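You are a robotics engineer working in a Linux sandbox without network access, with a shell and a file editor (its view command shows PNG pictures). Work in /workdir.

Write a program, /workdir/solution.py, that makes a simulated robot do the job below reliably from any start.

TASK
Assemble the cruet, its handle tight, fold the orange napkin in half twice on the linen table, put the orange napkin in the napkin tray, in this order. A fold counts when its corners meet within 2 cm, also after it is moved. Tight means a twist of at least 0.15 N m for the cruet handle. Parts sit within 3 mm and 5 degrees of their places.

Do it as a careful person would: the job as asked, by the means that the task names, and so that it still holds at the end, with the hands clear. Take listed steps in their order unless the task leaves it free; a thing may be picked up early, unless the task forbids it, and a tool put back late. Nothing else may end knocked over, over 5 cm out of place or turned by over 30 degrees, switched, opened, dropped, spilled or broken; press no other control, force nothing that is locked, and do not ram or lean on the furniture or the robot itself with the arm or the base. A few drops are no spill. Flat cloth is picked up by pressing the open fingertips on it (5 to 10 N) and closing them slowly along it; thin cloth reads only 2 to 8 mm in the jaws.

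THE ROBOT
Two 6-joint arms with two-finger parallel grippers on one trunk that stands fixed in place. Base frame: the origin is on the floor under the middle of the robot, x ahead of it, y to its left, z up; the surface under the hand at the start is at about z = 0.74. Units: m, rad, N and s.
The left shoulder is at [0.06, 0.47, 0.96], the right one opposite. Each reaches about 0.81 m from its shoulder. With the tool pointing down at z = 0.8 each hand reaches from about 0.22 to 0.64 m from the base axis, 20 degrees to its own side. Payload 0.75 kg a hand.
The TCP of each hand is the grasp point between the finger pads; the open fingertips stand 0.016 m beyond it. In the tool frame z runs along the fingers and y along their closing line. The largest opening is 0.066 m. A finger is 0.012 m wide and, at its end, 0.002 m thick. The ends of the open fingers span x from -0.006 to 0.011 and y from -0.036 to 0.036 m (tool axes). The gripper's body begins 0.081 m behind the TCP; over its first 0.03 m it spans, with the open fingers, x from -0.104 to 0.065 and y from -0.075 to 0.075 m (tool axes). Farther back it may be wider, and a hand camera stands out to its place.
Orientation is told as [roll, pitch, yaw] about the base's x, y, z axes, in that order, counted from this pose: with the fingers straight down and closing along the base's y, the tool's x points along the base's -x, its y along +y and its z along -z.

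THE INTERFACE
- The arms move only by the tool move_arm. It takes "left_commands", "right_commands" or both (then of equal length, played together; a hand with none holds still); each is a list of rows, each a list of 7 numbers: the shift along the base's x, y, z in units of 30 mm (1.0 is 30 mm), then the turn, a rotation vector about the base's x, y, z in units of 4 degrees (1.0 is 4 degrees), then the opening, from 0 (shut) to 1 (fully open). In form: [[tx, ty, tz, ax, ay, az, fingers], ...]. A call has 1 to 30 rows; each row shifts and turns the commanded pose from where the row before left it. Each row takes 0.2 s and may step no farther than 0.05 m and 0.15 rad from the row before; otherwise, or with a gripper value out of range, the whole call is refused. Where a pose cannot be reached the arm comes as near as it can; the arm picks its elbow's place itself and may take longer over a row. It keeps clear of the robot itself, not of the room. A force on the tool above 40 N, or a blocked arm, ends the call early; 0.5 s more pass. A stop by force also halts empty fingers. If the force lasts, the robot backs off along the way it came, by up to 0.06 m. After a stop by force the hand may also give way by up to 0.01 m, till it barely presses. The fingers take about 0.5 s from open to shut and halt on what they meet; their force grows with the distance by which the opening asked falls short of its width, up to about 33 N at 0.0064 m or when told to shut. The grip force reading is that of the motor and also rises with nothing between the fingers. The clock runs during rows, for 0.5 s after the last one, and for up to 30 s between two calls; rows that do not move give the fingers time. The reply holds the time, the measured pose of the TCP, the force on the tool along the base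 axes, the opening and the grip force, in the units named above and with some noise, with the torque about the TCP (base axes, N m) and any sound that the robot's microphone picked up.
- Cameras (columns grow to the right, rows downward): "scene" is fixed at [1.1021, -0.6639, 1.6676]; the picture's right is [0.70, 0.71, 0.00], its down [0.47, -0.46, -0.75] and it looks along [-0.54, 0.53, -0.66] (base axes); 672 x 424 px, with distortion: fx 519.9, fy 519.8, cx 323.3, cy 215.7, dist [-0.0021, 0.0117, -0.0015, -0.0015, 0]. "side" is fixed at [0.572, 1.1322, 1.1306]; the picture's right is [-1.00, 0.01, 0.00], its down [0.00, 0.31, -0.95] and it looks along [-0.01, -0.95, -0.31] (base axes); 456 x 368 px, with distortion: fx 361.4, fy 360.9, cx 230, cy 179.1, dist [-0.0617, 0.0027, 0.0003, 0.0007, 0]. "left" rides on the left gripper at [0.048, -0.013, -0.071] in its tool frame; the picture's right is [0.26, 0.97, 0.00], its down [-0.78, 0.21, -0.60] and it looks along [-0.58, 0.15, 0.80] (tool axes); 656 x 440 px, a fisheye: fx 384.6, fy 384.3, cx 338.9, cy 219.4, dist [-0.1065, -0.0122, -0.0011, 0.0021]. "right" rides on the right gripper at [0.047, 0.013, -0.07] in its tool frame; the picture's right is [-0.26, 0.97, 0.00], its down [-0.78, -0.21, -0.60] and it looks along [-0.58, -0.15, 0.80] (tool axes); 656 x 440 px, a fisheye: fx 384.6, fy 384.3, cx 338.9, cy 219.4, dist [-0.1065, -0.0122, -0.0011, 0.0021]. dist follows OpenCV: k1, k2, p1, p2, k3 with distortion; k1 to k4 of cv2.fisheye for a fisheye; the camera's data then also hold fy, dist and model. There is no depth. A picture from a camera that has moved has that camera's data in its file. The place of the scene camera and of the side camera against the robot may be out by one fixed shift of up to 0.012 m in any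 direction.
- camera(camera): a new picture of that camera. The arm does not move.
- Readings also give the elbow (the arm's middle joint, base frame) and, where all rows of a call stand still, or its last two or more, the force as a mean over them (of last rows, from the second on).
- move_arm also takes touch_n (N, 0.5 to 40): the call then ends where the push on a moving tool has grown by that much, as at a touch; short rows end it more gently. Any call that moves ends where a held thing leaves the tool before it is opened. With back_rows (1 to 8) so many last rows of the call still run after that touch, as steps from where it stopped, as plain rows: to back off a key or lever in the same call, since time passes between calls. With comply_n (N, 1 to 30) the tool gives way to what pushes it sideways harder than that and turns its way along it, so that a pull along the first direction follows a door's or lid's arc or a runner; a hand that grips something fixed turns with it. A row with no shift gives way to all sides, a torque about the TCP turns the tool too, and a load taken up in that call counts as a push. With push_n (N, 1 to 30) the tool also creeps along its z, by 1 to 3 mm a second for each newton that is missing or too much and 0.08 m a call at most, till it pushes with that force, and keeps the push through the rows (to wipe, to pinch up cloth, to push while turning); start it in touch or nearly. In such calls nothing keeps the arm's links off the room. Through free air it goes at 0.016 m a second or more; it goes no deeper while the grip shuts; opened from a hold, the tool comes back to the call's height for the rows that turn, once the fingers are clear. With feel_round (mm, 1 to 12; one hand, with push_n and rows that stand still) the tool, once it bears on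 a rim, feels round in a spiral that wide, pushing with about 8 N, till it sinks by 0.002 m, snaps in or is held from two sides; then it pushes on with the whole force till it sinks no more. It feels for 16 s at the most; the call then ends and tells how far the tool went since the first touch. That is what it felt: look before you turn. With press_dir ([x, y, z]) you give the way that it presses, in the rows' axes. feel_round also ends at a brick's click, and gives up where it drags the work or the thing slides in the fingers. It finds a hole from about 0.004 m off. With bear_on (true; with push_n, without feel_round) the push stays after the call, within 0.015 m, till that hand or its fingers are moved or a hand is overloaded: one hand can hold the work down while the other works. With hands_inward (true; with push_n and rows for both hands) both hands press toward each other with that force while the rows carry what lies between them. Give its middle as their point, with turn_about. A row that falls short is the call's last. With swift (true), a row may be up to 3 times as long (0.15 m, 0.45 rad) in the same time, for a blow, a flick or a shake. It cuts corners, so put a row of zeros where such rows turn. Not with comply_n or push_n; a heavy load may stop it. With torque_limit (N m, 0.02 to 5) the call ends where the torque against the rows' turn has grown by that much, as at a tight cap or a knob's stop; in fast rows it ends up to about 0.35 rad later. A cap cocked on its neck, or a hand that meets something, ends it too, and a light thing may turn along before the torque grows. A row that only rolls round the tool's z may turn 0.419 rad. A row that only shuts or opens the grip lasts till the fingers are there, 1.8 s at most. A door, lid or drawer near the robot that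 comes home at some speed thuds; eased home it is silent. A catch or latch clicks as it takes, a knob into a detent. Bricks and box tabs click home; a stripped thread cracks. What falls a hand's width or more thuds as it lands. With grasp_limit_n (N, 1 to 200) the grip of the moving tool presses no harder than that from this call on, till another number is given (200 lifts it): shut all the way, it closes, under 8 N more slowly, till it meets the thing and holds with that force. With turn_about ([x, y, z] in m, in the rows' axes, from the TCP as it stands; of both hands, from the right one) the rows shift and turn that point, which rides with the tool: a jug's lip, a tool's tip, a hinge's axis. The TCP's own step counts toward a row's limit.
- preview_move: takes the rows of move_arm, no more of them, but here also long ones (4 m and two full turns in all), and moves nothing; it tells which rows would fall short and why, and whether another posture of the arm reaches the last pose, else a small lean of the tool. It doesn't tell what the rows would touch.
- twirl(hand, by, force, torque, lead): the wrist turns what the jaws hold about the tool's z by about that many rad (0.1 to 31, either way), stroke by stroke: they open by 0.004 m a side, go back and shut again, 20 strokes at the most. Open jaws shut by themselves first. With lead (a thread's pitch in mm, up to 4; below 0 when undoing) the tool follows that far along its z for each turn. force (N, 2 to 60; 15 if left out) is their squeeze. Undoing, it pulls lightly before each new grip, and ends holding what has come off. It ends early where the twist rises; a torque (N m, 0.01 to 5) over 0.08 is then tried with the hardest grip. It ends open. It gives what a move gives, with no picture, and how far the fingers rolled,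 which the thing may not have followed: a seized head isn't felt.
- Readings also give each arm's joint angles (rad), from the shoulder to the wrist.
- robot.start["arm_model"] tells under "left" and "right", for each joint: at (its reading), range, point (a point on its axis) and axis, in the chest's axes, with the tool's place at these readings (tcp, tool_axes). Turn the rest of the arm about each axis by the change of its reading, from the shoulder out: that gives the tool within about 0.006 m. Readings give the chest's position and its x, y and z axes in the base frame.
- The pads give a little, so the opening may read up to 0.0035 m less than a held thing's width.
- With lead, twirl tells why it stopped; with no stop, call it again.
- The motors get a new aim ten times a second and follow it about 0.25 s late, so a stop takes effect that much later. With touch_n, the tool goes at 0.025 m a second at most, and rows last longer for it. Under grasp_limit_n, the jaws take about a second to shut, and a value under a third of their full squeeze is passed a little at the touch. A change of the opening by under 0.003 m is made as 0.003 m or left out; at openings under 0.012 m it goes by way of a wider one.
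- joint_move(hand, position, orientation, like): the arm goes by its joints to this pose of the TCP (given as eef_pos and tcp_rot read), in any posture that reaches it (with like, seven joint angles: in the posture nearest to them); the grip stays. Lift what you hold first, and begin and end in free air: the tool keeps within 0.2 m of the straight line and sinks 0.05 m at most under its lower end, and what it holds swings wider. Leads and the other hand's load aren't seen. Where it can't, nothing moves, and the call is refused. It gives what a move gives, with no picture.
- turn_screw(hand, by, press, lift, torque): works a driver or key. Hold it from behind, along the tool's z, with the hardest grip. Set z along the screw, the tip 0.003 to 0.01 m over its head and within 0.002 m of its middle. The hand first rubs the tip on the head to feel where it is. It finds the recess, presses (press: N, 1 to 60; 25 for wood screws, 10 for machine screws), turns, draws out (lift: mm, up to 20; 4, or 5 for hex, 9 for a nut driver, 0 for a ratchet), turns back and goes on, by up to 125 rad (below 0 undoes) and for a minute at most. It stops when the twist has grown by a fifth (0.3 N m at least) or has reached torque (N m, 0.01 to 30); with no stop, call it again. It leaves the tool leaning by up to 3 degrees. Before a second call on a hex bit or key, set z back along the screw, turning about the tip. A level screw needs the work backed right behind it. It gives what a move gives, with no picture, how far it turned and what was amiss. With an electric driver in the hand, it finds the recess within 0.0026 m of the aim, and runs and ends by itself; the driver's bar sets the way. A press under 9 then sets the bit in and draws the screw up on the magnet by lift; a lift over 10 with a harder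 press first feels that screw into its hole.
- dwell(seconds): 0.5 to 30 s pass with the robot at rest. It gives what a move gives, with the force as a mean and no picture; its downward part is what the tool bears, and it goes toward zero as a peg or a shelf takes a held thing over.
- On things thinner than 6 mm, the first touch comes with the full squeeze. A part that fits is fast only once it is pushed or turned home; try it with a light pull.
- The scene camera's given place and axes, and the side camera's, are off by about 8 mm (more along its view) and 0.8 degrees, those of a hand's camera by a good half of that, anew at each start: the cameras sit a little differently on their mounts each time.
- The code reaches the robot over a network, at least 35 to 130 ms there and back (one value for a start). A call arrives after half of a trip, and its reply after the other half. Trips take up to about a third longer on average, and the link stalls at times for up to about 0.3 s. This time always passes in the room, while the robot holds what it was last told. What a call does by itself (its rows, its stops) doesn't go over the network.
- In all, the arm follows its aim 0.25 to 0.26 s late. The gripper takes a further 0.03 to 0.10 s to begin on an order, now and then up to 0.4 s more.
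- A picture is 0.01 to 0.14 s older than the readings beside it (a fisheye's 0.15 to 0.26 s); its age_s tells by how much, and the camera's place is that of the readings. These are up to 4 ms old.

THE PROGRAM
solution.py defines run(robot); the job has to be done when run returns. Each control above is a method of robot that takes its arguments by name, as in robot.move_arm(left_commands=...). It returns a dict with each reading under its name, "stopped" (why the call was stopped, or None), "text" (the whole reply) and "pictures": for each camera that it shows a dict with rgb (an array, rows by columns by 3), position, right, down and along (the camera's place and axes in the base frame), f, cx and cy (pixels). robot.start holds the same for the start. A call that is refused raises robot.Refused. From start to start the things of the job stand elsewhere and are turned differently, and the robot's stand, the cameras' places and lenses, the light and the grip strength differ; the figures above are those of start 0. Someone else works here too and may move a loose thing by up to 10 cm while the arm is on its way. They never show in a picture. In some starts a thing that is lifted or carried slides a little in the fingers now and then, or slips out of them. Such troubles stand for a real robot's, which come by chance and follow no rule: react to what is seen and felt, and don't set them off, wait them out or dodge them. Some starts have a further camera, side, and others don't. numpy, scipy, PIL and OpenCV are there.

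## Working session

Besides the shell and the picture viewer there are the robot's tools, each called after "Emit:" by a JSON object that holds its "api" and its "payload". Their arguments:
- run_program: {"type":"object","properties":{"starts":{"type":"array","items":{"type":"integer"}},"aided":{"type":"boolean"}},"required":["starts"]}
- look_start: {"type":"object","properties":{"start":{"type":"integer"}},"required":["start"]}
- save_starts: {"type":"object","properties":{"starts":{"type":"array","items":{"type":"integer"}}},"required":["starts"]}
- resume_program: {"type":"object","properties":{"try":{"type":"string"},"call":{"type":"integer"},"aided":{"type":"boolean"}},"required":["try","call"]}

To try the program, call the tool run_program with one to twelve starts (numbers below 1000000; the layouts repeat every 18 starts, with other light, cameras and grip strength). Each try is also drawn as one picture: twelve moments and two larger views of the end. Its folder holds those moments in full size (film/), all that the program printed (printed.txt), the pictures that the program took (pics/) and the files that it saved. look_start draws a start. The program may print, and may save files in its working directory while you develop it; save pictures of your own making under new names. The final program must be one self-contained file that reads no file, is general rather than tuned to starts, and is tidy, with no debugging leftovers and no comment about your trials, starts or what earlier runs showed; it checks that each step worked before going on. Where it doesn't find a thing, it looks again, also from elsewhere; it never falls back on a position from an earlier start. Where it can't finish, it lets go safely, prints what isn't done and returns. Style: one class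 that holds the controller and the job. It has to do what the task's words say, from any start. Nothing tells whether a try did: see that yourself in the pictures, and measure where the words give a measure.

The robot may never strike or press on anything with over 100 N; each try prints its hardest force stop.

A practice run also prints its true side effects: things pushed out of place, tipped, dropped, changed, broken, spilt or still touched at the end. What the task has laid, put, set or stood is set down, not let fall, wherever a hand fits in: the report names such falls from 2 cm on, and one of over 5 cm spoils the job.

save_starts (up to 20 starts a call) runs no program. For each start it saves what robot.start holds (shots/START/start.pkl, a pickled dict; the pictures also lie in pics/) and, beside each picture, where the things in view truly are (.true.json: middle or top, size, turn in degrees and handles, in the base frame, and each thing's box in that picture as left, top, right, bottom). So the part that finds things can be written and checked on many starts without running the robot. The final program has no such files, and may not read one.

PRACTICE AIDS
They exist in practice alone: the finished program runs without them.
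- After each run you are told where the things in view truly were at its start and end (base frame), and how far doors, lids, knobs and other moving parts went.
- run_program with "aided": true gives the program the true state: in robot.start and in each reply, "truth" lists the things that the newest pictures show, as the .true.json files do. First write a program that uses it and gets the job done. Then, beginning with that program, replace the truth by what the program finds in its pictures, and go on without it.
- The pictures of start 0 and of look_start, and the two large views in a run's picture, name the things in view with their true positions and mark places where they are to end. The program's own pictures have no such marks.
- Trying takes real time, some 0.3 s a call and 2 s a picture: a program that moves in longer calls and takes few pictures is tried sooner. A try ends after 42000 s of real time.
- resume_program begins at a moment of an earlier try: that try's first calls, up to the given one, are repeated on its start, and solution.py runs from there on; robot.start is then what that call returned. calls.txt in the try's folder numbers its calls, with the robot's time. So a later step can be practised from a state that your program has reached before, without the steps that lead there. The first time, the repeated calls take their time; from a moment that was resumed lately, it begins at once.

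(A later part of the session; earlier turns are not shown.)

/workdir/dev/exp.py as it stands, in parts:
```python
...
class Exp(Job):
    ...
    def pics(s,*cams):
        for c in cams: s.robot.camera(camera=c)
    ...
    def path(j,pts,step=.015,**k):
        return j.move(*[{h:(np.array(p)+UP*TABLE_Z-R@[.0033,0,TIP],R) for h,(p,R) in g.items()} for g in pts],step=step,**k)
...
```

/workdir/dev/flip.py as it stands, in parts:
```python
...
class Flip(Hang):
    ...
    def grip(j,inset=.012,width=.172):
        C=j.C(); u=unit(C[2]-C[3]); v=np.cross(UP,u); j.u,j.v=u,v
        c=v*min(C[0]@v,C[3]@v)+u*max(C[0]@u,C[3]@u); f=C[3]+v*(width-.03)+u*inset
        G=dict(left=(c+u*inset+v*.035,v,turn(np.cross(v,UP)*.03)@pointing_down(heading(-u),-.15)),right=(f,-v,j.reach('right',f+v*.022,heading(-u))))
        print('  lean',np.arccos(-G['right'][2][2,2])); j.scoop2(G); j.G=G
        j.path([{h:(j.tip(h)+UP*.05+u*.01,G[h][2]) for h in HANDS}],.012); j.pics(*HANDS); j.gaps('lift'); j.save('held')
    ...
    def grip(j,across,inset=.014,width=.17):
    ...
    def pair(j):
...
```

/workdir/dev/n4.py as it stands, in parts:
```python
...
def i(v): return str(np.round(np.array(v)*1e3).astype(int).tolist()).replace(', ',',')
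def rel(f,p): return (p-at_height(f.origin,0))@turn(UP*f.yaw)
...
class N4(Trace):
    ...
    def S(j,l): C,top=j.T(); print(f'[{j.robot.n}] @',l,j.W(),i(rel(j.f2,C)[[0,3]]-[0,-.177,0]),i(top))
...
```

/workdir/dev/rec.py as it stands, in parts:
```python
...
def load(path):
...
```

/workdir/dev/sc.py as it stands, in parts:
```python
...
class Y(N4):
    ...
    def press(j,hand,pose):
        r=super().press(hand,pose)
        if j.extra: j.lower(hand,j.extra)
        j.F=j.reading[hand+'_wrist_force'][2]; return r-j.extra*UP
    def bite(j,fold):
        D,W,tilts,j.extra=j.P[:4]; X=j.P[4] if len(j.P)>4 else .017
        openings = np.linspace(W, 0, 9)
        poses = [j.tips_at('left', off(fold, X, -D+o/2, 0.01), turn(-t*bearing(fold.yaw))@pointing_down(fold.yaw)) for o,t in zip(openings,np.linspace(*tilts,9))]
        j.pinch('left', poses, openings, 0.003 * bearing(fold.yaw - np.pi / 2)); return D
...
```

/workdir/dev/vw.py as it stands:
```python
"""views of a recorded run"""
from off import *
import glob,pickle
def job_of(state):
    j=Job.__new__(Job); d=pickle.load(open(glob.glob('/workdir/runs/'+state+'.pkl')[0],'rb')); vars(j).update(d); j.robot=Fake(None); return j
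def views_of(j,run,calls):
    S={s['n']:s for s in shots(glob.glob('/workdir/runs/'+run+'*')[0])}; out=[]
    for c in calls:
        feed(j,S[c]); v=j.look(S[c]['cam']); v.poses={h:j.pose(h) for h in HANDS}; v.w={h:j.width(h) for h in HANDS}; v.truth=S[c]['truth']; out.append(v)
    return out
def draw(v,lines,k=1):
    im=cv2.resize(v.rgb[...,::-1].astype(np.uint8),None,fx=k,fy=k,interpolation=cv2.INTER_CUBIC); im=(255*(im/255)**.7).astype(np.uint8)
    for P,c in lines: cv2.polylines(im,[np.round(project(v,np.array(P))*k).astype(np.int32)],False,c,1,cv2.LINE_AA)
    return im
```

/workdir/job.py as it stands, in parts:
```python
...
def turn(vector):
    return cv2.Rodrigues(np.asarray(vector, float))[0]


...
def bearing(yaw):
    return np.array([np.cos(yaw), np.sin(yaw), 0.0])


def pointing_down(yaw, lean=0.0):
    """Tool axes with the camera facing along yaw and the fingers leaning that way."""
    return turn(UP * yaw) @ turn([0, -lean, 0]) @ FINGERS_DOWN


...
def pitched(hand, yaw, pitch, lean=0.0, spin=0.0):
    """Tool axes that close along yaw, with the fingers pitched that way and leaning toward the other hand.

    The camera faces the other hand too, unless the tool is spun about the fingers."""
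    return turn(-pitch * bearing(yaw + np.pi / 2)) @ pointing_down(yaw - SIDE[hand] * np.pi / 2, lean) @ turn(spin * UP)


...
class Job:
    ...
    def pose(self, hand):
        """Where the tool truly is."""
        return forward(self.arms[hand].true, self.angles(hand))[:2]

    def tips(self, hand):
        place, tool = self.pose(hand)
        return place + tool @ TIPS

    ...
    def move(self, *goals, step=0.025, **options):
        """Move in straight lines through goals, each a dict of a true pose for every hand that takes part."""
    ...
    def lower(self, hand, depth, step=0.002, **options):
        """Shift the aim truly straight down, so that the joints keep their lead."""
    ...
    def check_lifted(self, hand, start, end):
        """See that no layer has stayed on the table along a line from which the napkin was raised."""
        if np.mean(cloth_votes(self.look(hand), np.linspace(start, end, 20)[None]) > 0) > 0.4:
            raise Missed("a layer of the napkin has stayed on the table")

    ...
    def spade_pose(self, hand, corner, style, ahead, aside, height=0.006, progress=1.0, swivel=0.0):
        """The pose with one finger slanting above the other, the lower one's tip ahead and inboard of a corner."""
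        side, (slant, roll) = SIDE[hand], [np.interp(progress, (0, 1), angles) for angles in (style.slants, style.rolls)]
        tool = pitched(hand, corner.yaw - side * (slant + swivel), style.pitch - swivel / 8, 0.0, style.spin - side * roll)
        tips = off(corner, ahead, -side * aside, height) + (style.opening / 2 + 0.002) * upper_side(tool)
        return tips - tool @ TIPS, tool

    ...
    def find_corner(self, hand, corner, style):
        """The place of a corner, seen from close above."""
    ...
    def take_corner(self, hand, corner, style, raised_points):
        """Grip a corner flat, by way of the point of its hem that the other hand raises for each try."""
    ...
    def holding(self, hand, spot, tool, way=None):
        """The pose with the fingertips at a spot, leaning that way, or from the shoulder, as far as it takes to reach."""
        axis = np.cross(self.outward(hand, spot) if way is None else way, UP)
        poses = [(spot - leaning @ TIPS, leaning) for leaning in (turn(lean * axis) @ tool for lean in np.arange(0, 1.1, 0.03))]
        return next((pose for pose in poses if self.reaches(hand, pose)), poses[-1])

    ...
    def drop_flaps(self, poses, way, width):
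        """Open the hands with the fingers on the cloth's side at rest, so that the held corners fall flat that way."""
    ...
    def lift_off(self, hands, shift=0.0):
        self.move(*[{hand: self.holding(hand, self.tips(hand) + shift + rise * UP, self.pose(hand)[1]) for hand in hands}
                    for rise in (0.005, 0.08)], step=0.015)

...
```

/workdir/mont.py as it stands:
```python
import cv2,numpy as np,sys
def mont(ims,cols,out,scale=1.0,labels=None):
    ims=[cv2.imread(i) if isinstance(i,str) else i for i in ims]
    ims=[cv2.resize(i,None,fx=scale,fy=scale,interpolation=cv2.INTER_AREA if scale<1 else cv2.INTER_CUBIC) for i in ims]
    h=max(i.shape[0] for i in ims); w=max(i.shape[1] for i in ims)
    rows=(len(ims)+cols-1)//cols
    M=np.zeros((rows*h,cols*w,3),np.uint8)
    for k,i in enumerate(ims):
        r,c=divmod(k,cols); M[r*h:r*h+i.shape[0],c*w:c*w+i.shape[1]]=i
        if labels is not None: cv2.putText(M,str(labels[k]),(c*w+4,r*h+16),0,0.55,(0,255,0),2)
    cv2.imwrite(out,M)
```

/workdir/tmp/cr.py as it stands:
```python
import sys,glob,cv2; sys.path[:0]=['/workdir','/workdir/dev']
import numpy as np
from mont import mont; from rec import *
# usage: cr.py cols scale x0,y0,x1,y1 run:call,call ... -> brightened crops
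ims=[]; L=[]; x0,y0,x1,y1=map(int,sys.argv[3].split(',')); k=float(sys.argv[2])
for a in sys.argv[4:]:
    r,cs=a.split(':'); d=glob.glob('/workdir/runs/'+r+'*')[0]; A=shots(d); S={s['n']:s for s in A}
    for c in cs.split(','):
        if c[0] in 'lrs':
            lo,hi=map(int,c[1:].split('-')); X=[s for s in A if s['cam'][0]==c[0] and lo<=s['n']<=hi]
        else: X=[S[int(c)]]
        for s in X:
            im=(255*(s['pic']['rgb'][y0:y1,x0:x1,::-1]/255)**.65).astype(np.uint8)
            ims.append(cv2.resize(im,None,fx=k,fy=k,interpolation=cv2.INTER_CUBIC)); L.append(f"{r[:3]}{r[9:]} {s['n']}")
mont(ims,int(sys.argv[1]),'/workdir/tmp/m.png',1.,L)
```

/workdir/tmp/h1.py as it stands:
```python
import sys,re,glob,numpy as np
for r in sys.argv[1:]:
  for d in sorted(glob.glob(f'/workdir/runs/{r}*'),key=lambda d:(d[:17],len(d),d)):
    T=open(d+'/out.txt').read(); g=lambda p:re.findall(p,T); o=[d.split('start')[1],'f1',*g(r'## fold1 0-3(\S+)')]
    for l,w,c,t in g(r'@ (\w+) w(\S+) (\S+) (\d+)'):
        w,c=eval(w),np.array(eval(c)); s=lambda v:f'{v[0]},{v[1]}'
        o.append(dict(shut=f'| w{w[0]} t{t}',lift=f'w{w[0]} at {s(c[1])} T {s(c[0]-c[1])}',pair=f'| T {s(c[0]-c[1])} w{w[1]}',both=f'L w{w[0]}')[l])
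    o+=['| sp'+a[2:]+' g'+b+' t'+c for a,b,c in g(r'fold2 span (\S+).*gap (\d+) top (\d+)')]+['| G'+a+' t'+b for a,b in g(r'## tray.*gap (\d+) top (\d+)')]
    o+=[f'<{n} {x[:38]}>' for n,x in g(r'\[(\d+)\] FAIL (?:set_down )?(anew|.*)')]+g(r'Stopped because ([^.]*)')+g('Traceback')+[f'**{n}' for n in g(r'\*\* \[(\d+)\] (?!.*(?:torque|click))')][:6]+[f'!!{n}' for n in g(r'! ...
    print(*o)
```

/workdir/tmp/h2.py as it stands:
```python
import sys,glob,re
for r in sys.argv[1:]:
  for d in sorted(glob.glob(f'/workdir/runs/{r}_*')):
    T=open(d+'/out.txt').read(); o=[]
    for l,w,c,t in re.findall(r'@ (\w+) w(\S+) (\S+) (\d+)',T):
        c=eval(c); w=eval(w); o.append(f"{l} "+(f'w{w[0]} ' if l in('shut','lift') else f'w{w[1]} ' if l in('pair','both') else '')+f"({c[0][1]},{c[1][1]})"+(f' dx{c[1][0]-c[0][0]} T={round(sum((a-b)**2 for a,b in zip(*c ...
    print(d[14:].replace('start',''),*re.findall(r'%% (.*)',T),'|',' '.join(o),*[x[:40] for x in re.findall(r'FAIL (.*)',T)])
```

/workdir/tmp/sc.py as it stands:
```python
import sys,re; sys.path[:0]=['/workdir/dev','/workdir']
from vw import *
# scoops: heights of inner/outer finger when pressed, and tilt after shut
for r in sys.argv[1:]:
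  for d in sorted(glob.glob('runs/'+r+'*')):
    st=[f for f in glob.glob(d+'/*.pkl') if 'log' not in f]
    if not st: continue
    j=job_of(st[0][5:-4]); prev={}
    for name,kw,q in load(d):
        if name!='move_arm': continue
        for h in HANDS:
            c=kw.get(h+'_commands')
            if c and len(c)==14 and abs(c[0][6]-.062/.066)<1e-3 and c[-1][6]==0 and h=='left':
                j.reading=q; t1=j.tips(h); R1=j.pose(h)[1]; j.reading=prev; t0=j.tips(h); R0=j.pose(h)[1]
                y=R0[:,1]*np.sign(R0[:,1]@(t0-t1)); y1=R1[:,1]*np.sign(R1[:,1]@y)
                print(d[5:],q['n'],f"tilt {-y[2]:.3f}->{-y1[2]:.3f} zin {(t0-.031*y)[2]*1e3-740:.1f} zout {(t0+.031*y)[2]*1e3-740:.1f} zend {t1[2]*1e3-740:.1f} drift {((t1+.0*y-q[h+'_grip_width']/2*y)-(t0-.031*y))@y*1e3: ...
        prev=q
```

Emit:
{"api": "run_program", "payload": {"starts": [67,68,72,75,80,88], "aided": true}}

```text
start 67: the program ran to its end; ended at 196 s after 162 calls; force stops 0; side effects: dinner napkin is still touched; picture: runs/222_start67/film.png
truly, at the start (base frame, m): salt pot middle [0.355, -0.272, 0.775], turned -90.0 degrees; pepper pot middle [0.355, -0.342, 0.775], turned -90.0 degrees; oregano pot middle [0.433, -0.45, 0.775], turned -90.0 degrees; mustard pot middle [0.352, -0.418, 0.775], turned -90.0 degrees; cruet column middle [0.5, -0.45, 0.771], turned -90.0 degrees; cruet handle middle [0.55, -0.42, 0.764], turned -90.0 degrees; orange napkin middle [0.399, -0.019, 0.741], its own corners [[0.197, 0.131, 0.741], [0.252, -0.22, 0.741], [0.599, -0.165, 0.741], [0.546, 0.177, 0.741]], 98% lying open; linen table top [0.545, -0.02, 0.74], turned -90.0 degrees; napkin tray top [0.445, 0.32, 0.745], turned -90.0 degrees; cruet tray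 middle [0.445, -0.36, 0.746], turned -90.0 degrees; cruet stand middle [0.489, -0.324, 0.783], turned -90.0 degrees
truly, at the end (base frame, m): salt pot middle [0.355, -0.272, 0.775], turned -90.0 degrees; pepper pot middle [0.355, -0.342, 0.775], turned -90.0 degrees; oregano pot middle [0.433, -0.45, 0.775], turned -90.0 degrees; mustard pot middle [0.352, -0.418, 0.775], turned -90.0 degrees; cruet column middle [0.5, -0.45, 0.771], turned -90.0 degrees; cruet handle middle [0.55, -0.42, 0.764], turned -90.0 degrees; orange napkin middle [0.501, -0.042, 0.742], its own corners [[0.315, 0.005, 0.759], [0.586, -0.21, 0.741], [0.599, -0.214, 0.741], [0.335, -0.03, 0.768]], 50% lying open; linen table top [0.545, -0.02, 0.74], turned -90.0 degrees; napkin tray top [0.445, 0.32, 0.745], turned -90.0 degrees; napkin tray middle [0.445, 0.32, 0.755], turned -90.0 degrees; cruet stand middle [0.489, -0.324, 0.783], turned -90.0 degrees; cruet tray middle [0.445, -0.36, 0.746], turned -90.0 degrees

start 68: the program ran to its end; ended at 202 s after 164 calls; force stops 0; side effects: dinner napkin is still touched; picture: runs/222_start68/film.png
truly, at the start (base frame, m): salt pot middle [0.355, -0.272, 0.775], turned -90.0 degrees; pepper pot middle [0.355, -0.342, 0.775], turned -90.0 degrees; oregano pot middle [0.433, -0.45, 0.775], turned -90.0 degrees; mustard pot middle [0.352, -0.418, 0.775], turned -90.0 degrees; cruet column middle [0.5, -0.45, 0.771], turned -90.0 degrees; cruet handle middle [0.55, -0.42, 0.764], turned -90.0 degrees; orange napkin middle [0.408, -0.038, 0.741], its own corners [[0.241, 0.151, 0.741], [0.223, -0.205, 0.741], [0.574, -0.222, 0.741], [0.592, 0.124, 0.741]], 98% lying open; linen table top [0.545, -0.02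, 0.74], turned -90.0 degrees; napkin tray top [0.445, 0.32, 0.745], turned -90.0 degrees; cruet tray middle [0.445, -0.36, 0.746], turned -90.0 degrees; cruet stand middle [0.489, -0.324, 0.783], turned -90.0 degrees; napkin tray middle [0.445, 0.32, 0.755], turned -90.0 degrees
truly, at the end (base frame, m): salt pot middle [0.355, -0.272, 0.775], turned -90.0 degrees; pepper pot middle [0.355, -0.342, 0.775], turned -90.0 degrees; oregano pot middle [0.433, -0.45, 0.775], turned -90.0 degrees; mustard pot middle [0.352, -0.418, 0.775], turned -90.0 degrees; cruet column middle [0.5, -0.45, 0.771], turned -90.0 degrees; cruet handle middle [0.55, -0.42, 0.764], turned -90.0 degrees; orange napkin middle [0.502, -0.047, 0.742], its own corners [[0.327, -0.02, 0.775], [0.6, -0.217, 0.741], [0.601, -0.216, 0.741], [0.333, -0.022, 0.769]], 50% lying open; linen table top [0.545, -0.02, 0.74], turned -90.0 degrees; napkin tray top [0.445, 0.32, 0.745], turned -90.0 degrees; napkin tray middle [0.445, 0.32, 0.755], turned -90.0 degrees; cruet stand middle [0.489, -0.324, 0.783], turned -90.0 degrees; cruet tray middle [0.445, -0.36, 0.746], turned -90.0 degrees

start 72: the program ran to its end; ended at 176 s after 132 calls; force stops 0; side effects: dinner napkin is still touched; picture: runs/222_start72/film.png
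truly, at the start (base frame, m): salt pot middle [0.355, -0.272, 0.775], turned -90.0 degrees; pepper pot middle [0.355, -0.342, 0.775], turned -90.0 degrees; oregano pot middle [0.433, -0.45, 0.775], turned -90.0 degrees; mustard pot middle [0.352, -0.418, 0.775], turned -90.0 degrees; cruet column middle [0.5, -0.45, 0.771], turned -90.0 degrees; cruet handle middle [0.55, -0.42, 0.764], turned -90.0 degrees; orange napkin middle [0.452, 0.001, 0.741], its own corners [[0.273, 0.178, 0.741], [0.278, -0.178, 0.741], [0.629, -0.172, 0.741], [0.625, 0.174, 0.741]], 98% lying open; linen table top [0.545, -0.02, 0.74], turned -90.0 degrees; napkin tray top [0.445, 0.32, 0.745], turned -90.0 degrees; cruet tray middle [0.445, -0.36, 0.746], turned -90.0 degrees; cruet stand middle [0.489, -0.324, 0.783], turned -90.0 degrees; napkin tray middle [0.445, 0.32, 0.755], turned -90.0 degrees
truly, at the end (base frame, m): salt pot middle [0.355, -0.272, 0.775], turned -90.0 degrees; pepper pot middle [0.355, -0.342, 0.775], turned -90.0 degrees; oregano pot middle [0.433, -0.45, 0.775], turned -90.0 degrees; mustard pot middle [0.352, -0.418, 0.775], turned -90.0 degrees; cruet column middle [0.5, -0.45, 0.771], turned -90.0 degrees; cruet handle middle [0.55, -0.42, 0.764], turned -90.0 degrees; orange napkin middle [0.506, -0.052, 0.741], its own corners [[0.312, -0.024, 0.741], [0.599, -0.222, 0.741], [0.603, -0.221, 0.741], [0.316, -0.026, 0.741]], 50% lying open; linen table top [0.545, -0.02, 0.74], turned -90.0 degrees; napkin tray top [0.445, 0.32, 0.745], turned -90.0 degrees; napkin tray middle [0.445, 0.32, 0.755], turned -90.0 degrees; cruet tray middle [0.445, -0.36, 0.746], turned -90.0 degrees; cruet stand middle [0.489, -0.324, 0.783], turned -90.0 degrees

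start 75: the program ran to its end; ended at 193 s after 157 calls; force stops 0; side effects: dinner napkin is still touched; picture: runs/222_start75/film.png
truly, at the start (base frame, m): salt pot middle [0.355, -0.272, 0.775], turned -90.0 degrees; pepper pot middle [0.355, -0.342, 0.775], turned -90.0 degrees; oregano pot middle [0.433, -0.45, 0.775], turned -90.0 degrees; mustard pot middle [0.352, -0.418, 0.775], turned -90.0 degrees; cruet column middle [0.5, -0.45, 0.771], turned -90.0 degrees; cruet handle middle [0.55, -0.42, 0.764], turned -90.0 degrees; orange napkin middle [0.42, -0.032, 0.741], its own corners [[0.253, 0.156, 0.741], [0.235, -0.199, 0.741], [0.586, -0.215, 0.741], [0.603, 0.131, 0.741]], 98% lying open; linen table top [0.545, -0.02, 0.74], turned -90.0 degrees; napkin tray top [0.445, 0.32, 0.745], turned -90.0 degrees; cruet tray middle [0.445, -0.36, 0.746], turned -90.0 degrees; cruet stand middle [0.489, -0.324, 0.783], turned -90.0 degrees; napkin tray middle [0.445, 0.32, 0.755], turned -90.0 degrees
truly, at the end (base frame, m): salt pot middle [0.355, -0.272, 0.775], turned -90.0 degrees; pepper pot middle [0.355, -0.342, 0.775], turned -90.0 degrees; oregano pot middle [0.433, -0.45, 0.775], turned -90.0 degrees; mustard pot middle [0.352, -0.418, 0.775], turned -90.0 degrees; cruet column middle [0.5, -0.45, 0.771], turned -90.0 degrees; cruet handle middle [0.55, -0.42, 0.764], turned -90.0 degrees; orange napkin middle [0.5, -0.037, 0.743], its own corners [[0.326, -0.005, 0.776], [0.604, -0.2, 0.741], [0.605, -0.2, 0.741], [0.331, -0.006, 0.772]], 47% lying open; linen table top [0.545, -0.02, 0.74], turned -90.0 degrees; napkin tray top [0.445, 0.32, 0.745], turned -90.0 degrees; napkin tray middle [0.445, 0.32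, 0.755], turned -90.0 degrees; cruet stand middle [0.489, -0.324, 0.783], turned -90.0 degrees; cruet tray middle [0.445, -0.36, 0.746], turned -90.0 degrees

start 80: the program ran to its end; ended at 217 s after 162 calls; force stops 0; side effects: dinner napkin is still touched; picture: runs/222_start80/film.png
truly, at the start (base frame, m): salt pot middle [0.355, -0.272, 0.775], turned -90.0 degrees; pepper pot middle [0.355, -0.342, 0.775], turned -90.0 degrees; oregano pot middle [0.433, -0.45, 0.775], turned -90.0 degrees; mustard pot middle [0.352, -0.418, 0.775], turned -90.0 degrees; cruet column middle [0.5, -0.45, 0.771], turned -90.0 degrees; cruet handle middle [0.55, -0.42, 0.764], turned -90.0 degrees; orange napkin middle [0.472, -0.046, 0.741], its own corners [[0.296, 0.134, 0.741], [0.296, -0.222, 0.741], [0.647, -0.221, 0.741], [0.647, 0.125, 0.741]], 97% lying open; linen table top [0.545, -0.02, 0.74], turned -90.0 degrees; napkin tray top [0.445, 0.32, 0.745], turned -90.0 degrees; cruet tray middle [0.445, -0.36, 0.746], turned -90.0 degrees; cruet stand middle [0.489, -0.324, 0.783], turned -90.0 degrees; napkin tray middle [0.445, 0.32, 0.755], turned -90.0 degrees
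truly, at the end (base frame, m): salt pot middle [0.355, -0.272, 0.775], turned -90.0 degrees; pepper pot middle [0.355, -0.342, 0.775], turned -90.0 degrees; oregano pot middle [0.433, -0.45, 0.775], turned -90.0 degrees; mustard pot middle [0.352, -0.418, 0.775], turned -90.0 degrees; cruet column middle [0.5, -0.45, 0.771], turned -90.0 degrees; cruet handle middle [0.55, -0.42, 0.764], turned -90.0 degrees; orange napkin middle [0.505, -0.045, 0.742], its own corners [[0.331, 0.004, 0.772], [0.581, -0.223, 0.741], [0.589, -0.224, 0.741], [0.339, -0.006, 0.766]], 50% lying open; linen table top [0.545, -0.02, 0.74], turned -90.0 degrees; napkin tray top [0.445, 0.32, 0.745], turned -90.0 degrees; napkin tray middle [0.445, 0.32, 0.755], turned -90.0 degrees; cruet stand middle [0.489, -0.324, 0.783], turned -90.0 degrees; cruet tray middle [0.445, -0.36, 0.746], turned -90.0 degrees

start 88: the program ran to its end; ended at 180 s after 133 calls; force stops 0; side effects: dinner napkin is still touched; picture: runs/222_start88/film.png
truly, at the start (base frame, m): salt pot middle [0.355, -0.272, 0.775], turned -90.0 degrees; pepper pot middle [0.355, -0.342, 0.775], turned -90.0 degrees; oregano pot middle [0.433, -0.45, 0.775], turned -90.0 degrees; mustard pot middle [0.352, -0.418, 0.775], turned -90.0 degrees; cruet column middle [0.5, -0.45, 0.771], turned -90.0 degrees; cruet handle middle [0.55, -0.42, 0.764], turned -90.0 degrees; orange napkin middle [0.471, -0.002, 0.741], its own corners [[0.286, 0.169, 0.741], [0.304, -0.187, 0.741], [0.654, -0.168, 0.741], [0.638, 0.178, 0.741]], 97% lying open; linen table top [0.545, -0.02, 0.74], turned -90.0 degrees; napkin tray top [0.445, 0.32, 0.745], turned -90.0 degrees; cruet tray middle [0.445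, -0.36, 0.746], turned -90.0 degrees; cruet stand middle [0.489, -0.324, 0.783], turned -90.0 degrees
truly, at the end (base frame, m): salt pot middle [0.355, -0.272, 0.775], turned -90.0 degrees; pepper pot middle [0.355, -0.342, 0.775], turned -90.0 degrees; oregano pot middle [0.433, -0.45, 0.775], turned -90.0 degrees; mustard pot middle [0.352, -0.418, 0.775], turned -90.0 degrees; cruet column middle [0.5, -0.45, 0.771], turned -90.0 degrees; cruet handle middle [0.55, -0.42, 0.764], turned -90.0 degrees; orange napkin middle [0.504, -0.044, 0.741], its own corners [[0.312, -0.02, 0.741], [0.601, -0.212, 0.742], [0.601, -0.212, 0.741], [0.313, -0.017, 0.741]], 50% lying open; linen table top [0.545, -0.02, 0.74], turned -90.0 degrees; napkin tray top [0.445, 0.32, 0.745], turned -90.0 degrees; napkin tray middle [0.445, 0.32, 0.755], turned -90.0 degrees; cruet tray middle [0.445, -0.36, 0.746], turned -90.0 degrees; cruet stand middle [0.489, -0.324, 0.783], turned -90.0 degrees
```

```bash
cd /workdir; python3 tmp/h2.py 222; grep -h '\*\*' runs/222*/out.txt | cut -c1-170
```

```text
222_67 156 -34 F 4.8 6.8 pin [22,-38,2] r [21,-57,9] | flat (7,7) h9 shut w31 (25,-2) h22 lift w31 (14,-11) in (15,-9) free (13,-11) mid (18,-9) dx15 T=31 pair w25 (12,-3) dx38 T=42
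222_68 158 -35 F 5.1 8.1 pin [23,-38,3] r [22,-58,11] | flat (3,6) h4 shut w36 (2,4) h16 lift w36 (-2,-1) in (0,2) free (-2,-1) mid (2,1) dx0 T=6 pair w24 (0,2) dx6 T=8
222_72 | flat (4,5) h6 the napkin is not in the fingers
222_75 149 -35 F 5.1 7.6 pin [23,-41,4] r [20,-59,9] | flat (4,7) h6 shut w32 (0,3) h24 lift w32 (15,18) in (25,29) free (22,27) mid (13,18) dx2 T=5 pair w22 (11,13) dx4 T=6
222_80 156 -36 F 4.3 5.7 pin [22,-39,1] r [20,-58,9] | flat (3,3) h6 shut w57 (-4,-4) h17 lift w55 (-7,-7) in (-7,-7) free (-8,-9) mid (9,8) dx2 T=2 pair w23 (5,3) dx13 T=14
222_88 | flat (2,5) h6 the napkin is not in the fingers
  ** [52] out of reach, approached as far as the arm can: row 20 (row 20: joint 2 at its end (1 is at the shoulder); sho left hand out of reach, approached as far as the 
```

```bash
cd /workdir && cat > tmp/q2.py <<'E'
import sys,re; sys.path[:0]=['/workdir/dev','/workdir']
from vw import *
np.set_printoptions(precision=1,suppress=True,linewidth=200)
for r in sys.argv[1:]:
 for d in sorted(glob.glob('runs/'+r+'*')):
  T=open(d+'/out.txt').read(); m=re.search(r'\[(\d+)\] @ shut \S+ (\S+)',T); f=re.search(r'@ flat \S+ (\S+)',T)
  if not m: continue
  n=int(m[1]); L=[x for x in load(d) if x[0]=='move_arm' and x[2].get('n',999)<n]; (_,k0,a),(_,kw,q)=L[-2:]; c=np.array(kw['left_commands']); u=np.array([.59,.81,0])
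  print(d[5:],'draw',np.array(eval(m[2]))[:,1]-np.array(eval(f[1]))[:,1],'dt',round(q['t']-a['t'],2),'y',c[:9,:3]@u*30,'z',c[:9,2]*30,'Ft',round(a['left_wrist_force']@u,1),round(q['left_wrist_force']@u,1),'Fz',a['left_wrist_force'][2],q['left_wrist_force'][2])
E
python3 tmp/q2.py 216 218 221 222
```

```text
216_start67 draw [ 17   5] dt 3.3 y [-2.6 -3.5 -2.6 -2.5 -2.5 -2.5 -2.5 -2.5 -2.5] z [-1.0  4.2  0.5  0.0  0.0  0.0  0.0  0.0  0.0] Ft 1.4 5.5 Fz 13.9 10.5
218_start67 draw [ 6  4] dt 3.4 y [-1.7 -5.6 -4.3 -3.9 -3.9 -3.9 -3.9 -3.9 -3.9] z [-1.5  3.1  1.6 -0.0 -0.0 -0.0 -0.0 -0.0 -0.0] Ft 0.8 4.1 Fz 7.0 6.4
221_start67 draw [ 3  3] dt 3.4 y [-0.8 -5.4 -4.3 -4.0 -4.0 -4.0 -4.0 -4.0 -4.0] z [-1.9  2.5  2.2 -0.0 -0.0 -0.0 -0.0 -0.0 -0.0] Ft 0.2 4.4 Fz 6.4 7.2
221_start68 draw [ 12   4] dt 3.4 y [-0.7 -6.0 -4.0 -4.0 -4.0 -4.0 -4.0 -4.0 -4.0] z [-3.9  4.8  0.1  0.1  0.1  0.1  0.1  0.1  0.1] Ft 2.0 3.0 Fz 8.2 6.0
221_start72 draw [ 1 -4] dt 3.4 y [-1.8 -5.7 -4.1 -4.0 -4.0 -4.0 -4.0 -4.0 -4.0] z [-4.6  3.9  1.0  0.1  0.1  0.1  0.1  0.1  0.1] Ft 1.4 3.3 Fz 7.6 6.7
221_start75 draw [ 32   0] dt 3.3 y [-6.5 -6.0 -4.0 -4.0 -4.0 -4.0 -4.0 -4.0 -4.0] z [-1.8  4.6 -0.0 -0.0 -0.0 -0.0 -0.0 -0.0 -0.0] Ft 0.8 4.1 Fz 10.4 6.0
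221_start80 draw [ 4  3] dt 3.5 y [-1.1 -5.5 -4.3 -3.9 -3.9 -3.9 -3.9 -3.9 -3.9] z [-1.3  2.8  1.9  0.0  0.0  0.0  0.0  0.0  0.0] Ft 1.4 2.6 Fz 7.8 7.8
221_start88 draw [32 -2] dt 3.4 y [-7.0 -4.9 -4.0 -3.9 -3.9 -3.9 -4.0 -4.0 -4.0] z [ 0.1  4.4  0.2 -0.0 -0.0 -0.0 -0.0 -0.0 -0.0] Ft 1.0 3.9 Fz 10.0 7.6
222_start67 draw [18 -9] dt 3.4 y [-5.4  3.4 -8.0 -3.5 -3.1 -3.1 -3.1 -3.1 -3.1] z [-0.5  3.6 -0.8  1.8 -0.0 -0.0 -0.0 -0.0 -0.0] Ft -0.3 2.7 Fz 7.7 5.2
222_start68 draw [-1 -2] dt 3.4 y [-4.5  3.8 -8.0 -3.1 -3.1 -3.1 -3.1 -3.1 -3.1] z [ 1.0  1.7 -1.6  0.1  0.1  0.1  0.1  0.1  0.1] Ft 2.3 3.6 Fz 7.2 6.0
222_start75 draw [-4 -4] dt 3.4 y [-9.6  4.5 -8.3 -3.3 -3.1 -3.1 -3.1 -3.1 -3.1] z [-4.8  4.9 -1.2  1.0 -0.0 -0.0 -0.0 -0.0 -0.0] Ft 0.9 1.9 Fz 5.8 4.4
222_start80 draw [-7 -7] dt 3.5 y [-12.0   4.7  -7.8  -3.1  -3.1  -3.1  -3.1  -3.1  -3.1] z [16.8 -0.0 -0.5 -0.7 -0.9 -1.2 -1.4 -1.6 -1.9] Ft 0.4 2.9 Fz 7.4 3.3
```

```bash
cd /workdir && python3 tmp/h1.py 208 2>&1 | cut -c1-200; rm -f tmp/m.png; python3 tmp/cr.py 4 0.9 100,0,556,330 222_start67:l150-156 222_start68:l152-158 222_start75:l143-149 222_start80:l150-156
```

```text
65 f1 [-5,-3] | sp132 g6 t18 | G6 t22 <255 the napkin has been moved> <268 the napkin has been moved> <281 the napkin has been moved>
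66 f1 [-3,2] | sp126 g9 t17 | G7 t22 **147
67 f1 [2,1] | sp132 g26 t25 | G32 t23 <283 the napkin is not in the fingers> **53 **306 !!72 !!201
68 f1 [1,3] | sp110 g223 t27 <364 the napkin's layers have parted> <388 a layer of the napkin has stayed on th> <485 the napkin is not in the fingers> <513 the napkin is not in the fingers> <543 the n
69 f1 [-5,-2] | sp117 g9 t18 | G10 t25 !!34 !!194
70 f1 [-2,-2] | sp124 g7 t17 | G9 t22 !!171
71 f1 [-5,-2] | sp119 g7 t18 | G7 t21 <271 the napkin is not in the fingers> !!92
72 f1 [-2,2] | sp129 g28 t21 | G34 t27 !!184
73 f1 [-4,-2] | sp117 g14 t23 | G19 t22
74 f1 [1,-2] | sp138 g8 t21 | G10 t25 !!189
75 f1 [-2,-2] | sp124 g30 t20 | G29 t24 !!188
76 f1 [-1,-4] | sp125 g17 t18 | G16 t20 **140 !!104
```

View /workdir/tmp/m.png

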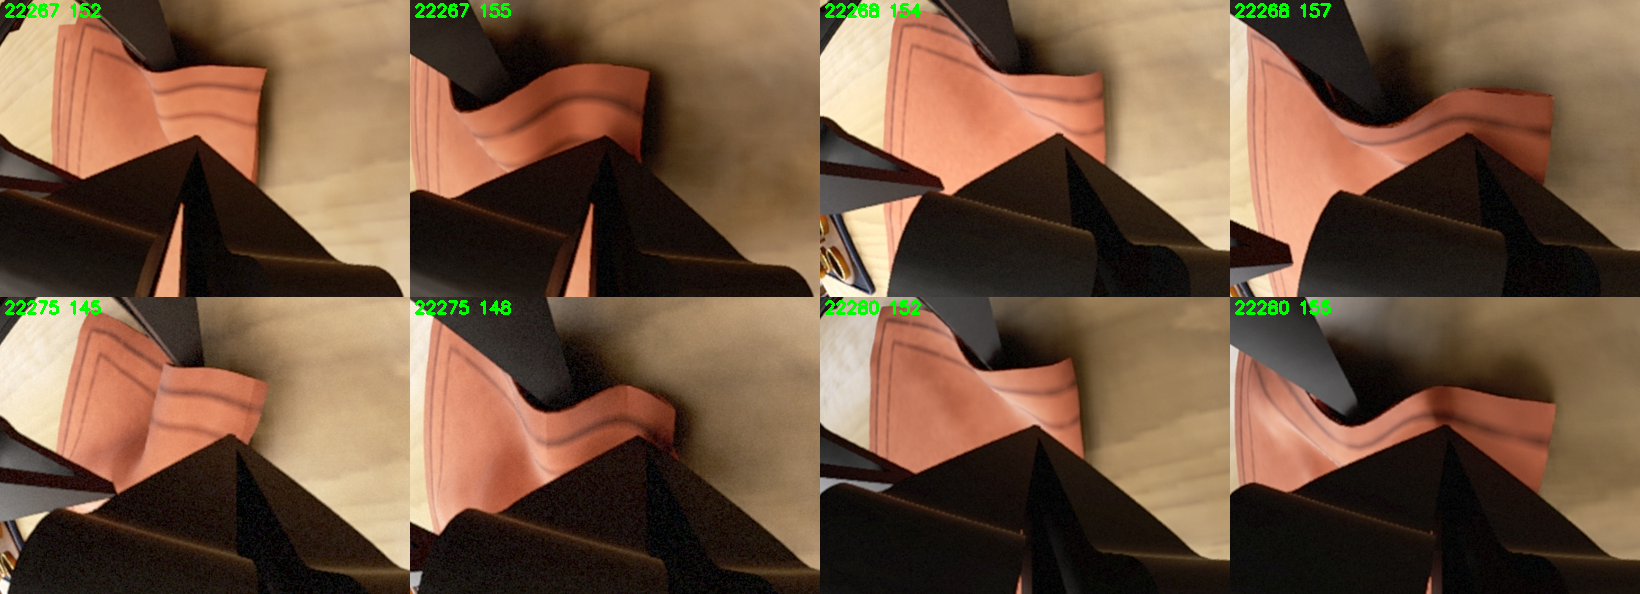

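```bash
cd /workdir
cat > tmp/x12.py <<'E'
import sys; sys.path[:0]=['/workdir/dev']
from sc import *
class Z(Y):
    P=(.034,.048,(.012,.05),0)
    def take_pair(j, fold, pair):
        j.f2=fold; fold.origin = j.find_corner("left", fold, UNDER_PAIR); j.S('flat')
        j.arms['right'].opening=0; tool=pitched('right',pair.yaw,.15,.3)
        j.move(*[{'right':j.holding('right',off(pair,.022,.02,h),tool)} for h in (.06,.012)],step=.035)
        j.press('right',j.holding('right',off(pair,.022,.02,.01),tool))
        D=j.bite(fold); j.S('shut'); j.pin=i(rel(fold,j.tips('left'))[1])
        top, tool = off(fold, 0.023, -.052, 0.057), turn(-0.8 * bearing(fold.yaw)) @ pointing_down(fold.yaw)
        j.move({"left": j.holding("left", top, tool)}, step=0.015)
        j.check_lifted("left", off(fold, 0.012, -.04), off(fold, 0.012, -.075)); j.lift_off(['right'])
        pair.origin = j.take_corner("right", pair, UNDER_FOLD, repeat(top - 0.02 * bearing(fold.yaw))).origin
    def slip_under(j,hand,corner,style,entry):
        if style is not UNDER_FOLD: return N4.slip_under(j,hand,corner,style,entry)
        j.arms[hand].opening = style.opening; fold=j.f2
        goals = [{hand: j.spade_pose(hand, corner, style, *point)} for point in (
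            (-0.02, entry - 0.008, 0.035, 0), (-0.022, entry, style.height, 0), (0.018, entry, style.height, 0),
            (0.018, max(entry - 0.04, style.grip[1]), 0.006, 0.67), style.grip)]
        j.move(*goals[:2]); j.move(goals[2],step=.01); j.S('in')
        tool=j.pose('left')[1]; poses={'left':j.holding('left',off(fold,.02,-.042,.036),tool)}
        j.move(poses,step=.012); job.Job.drop_flaps(j,poses,bearing(fold.yaw+np.pi/2),.04); j.S('free')
        tool=turn(-0.5 * bearing(fold.yaw)) @ pointing_down(fold.yaw); j.arms['left'].opening=0
        j.move({'left':j.holding('left',off(fold,.017,-.02,.06),tool)}); j.pics('left')
        j.move(*[{'left':j.holding('left',off(fold,*p),tool)} for p in ((.02,-.026,.03),(.02,-.03,.003))],step=.012); F=j.reading['left_wrist_force'][2]
        j.lower('left',.006,step=.004); j.S('mid')
        print('%%',j.robot.n,j.pin,'F',F,j.reading['left_wrist_force'][2])
        j.move(*goals[3:], step=0.01)
def run(robot):
    j=Z(robot)
    try: j.run()
    except Stop: pass
E
cp tmp/x12.py solution.py
```

```text
(no output)
```

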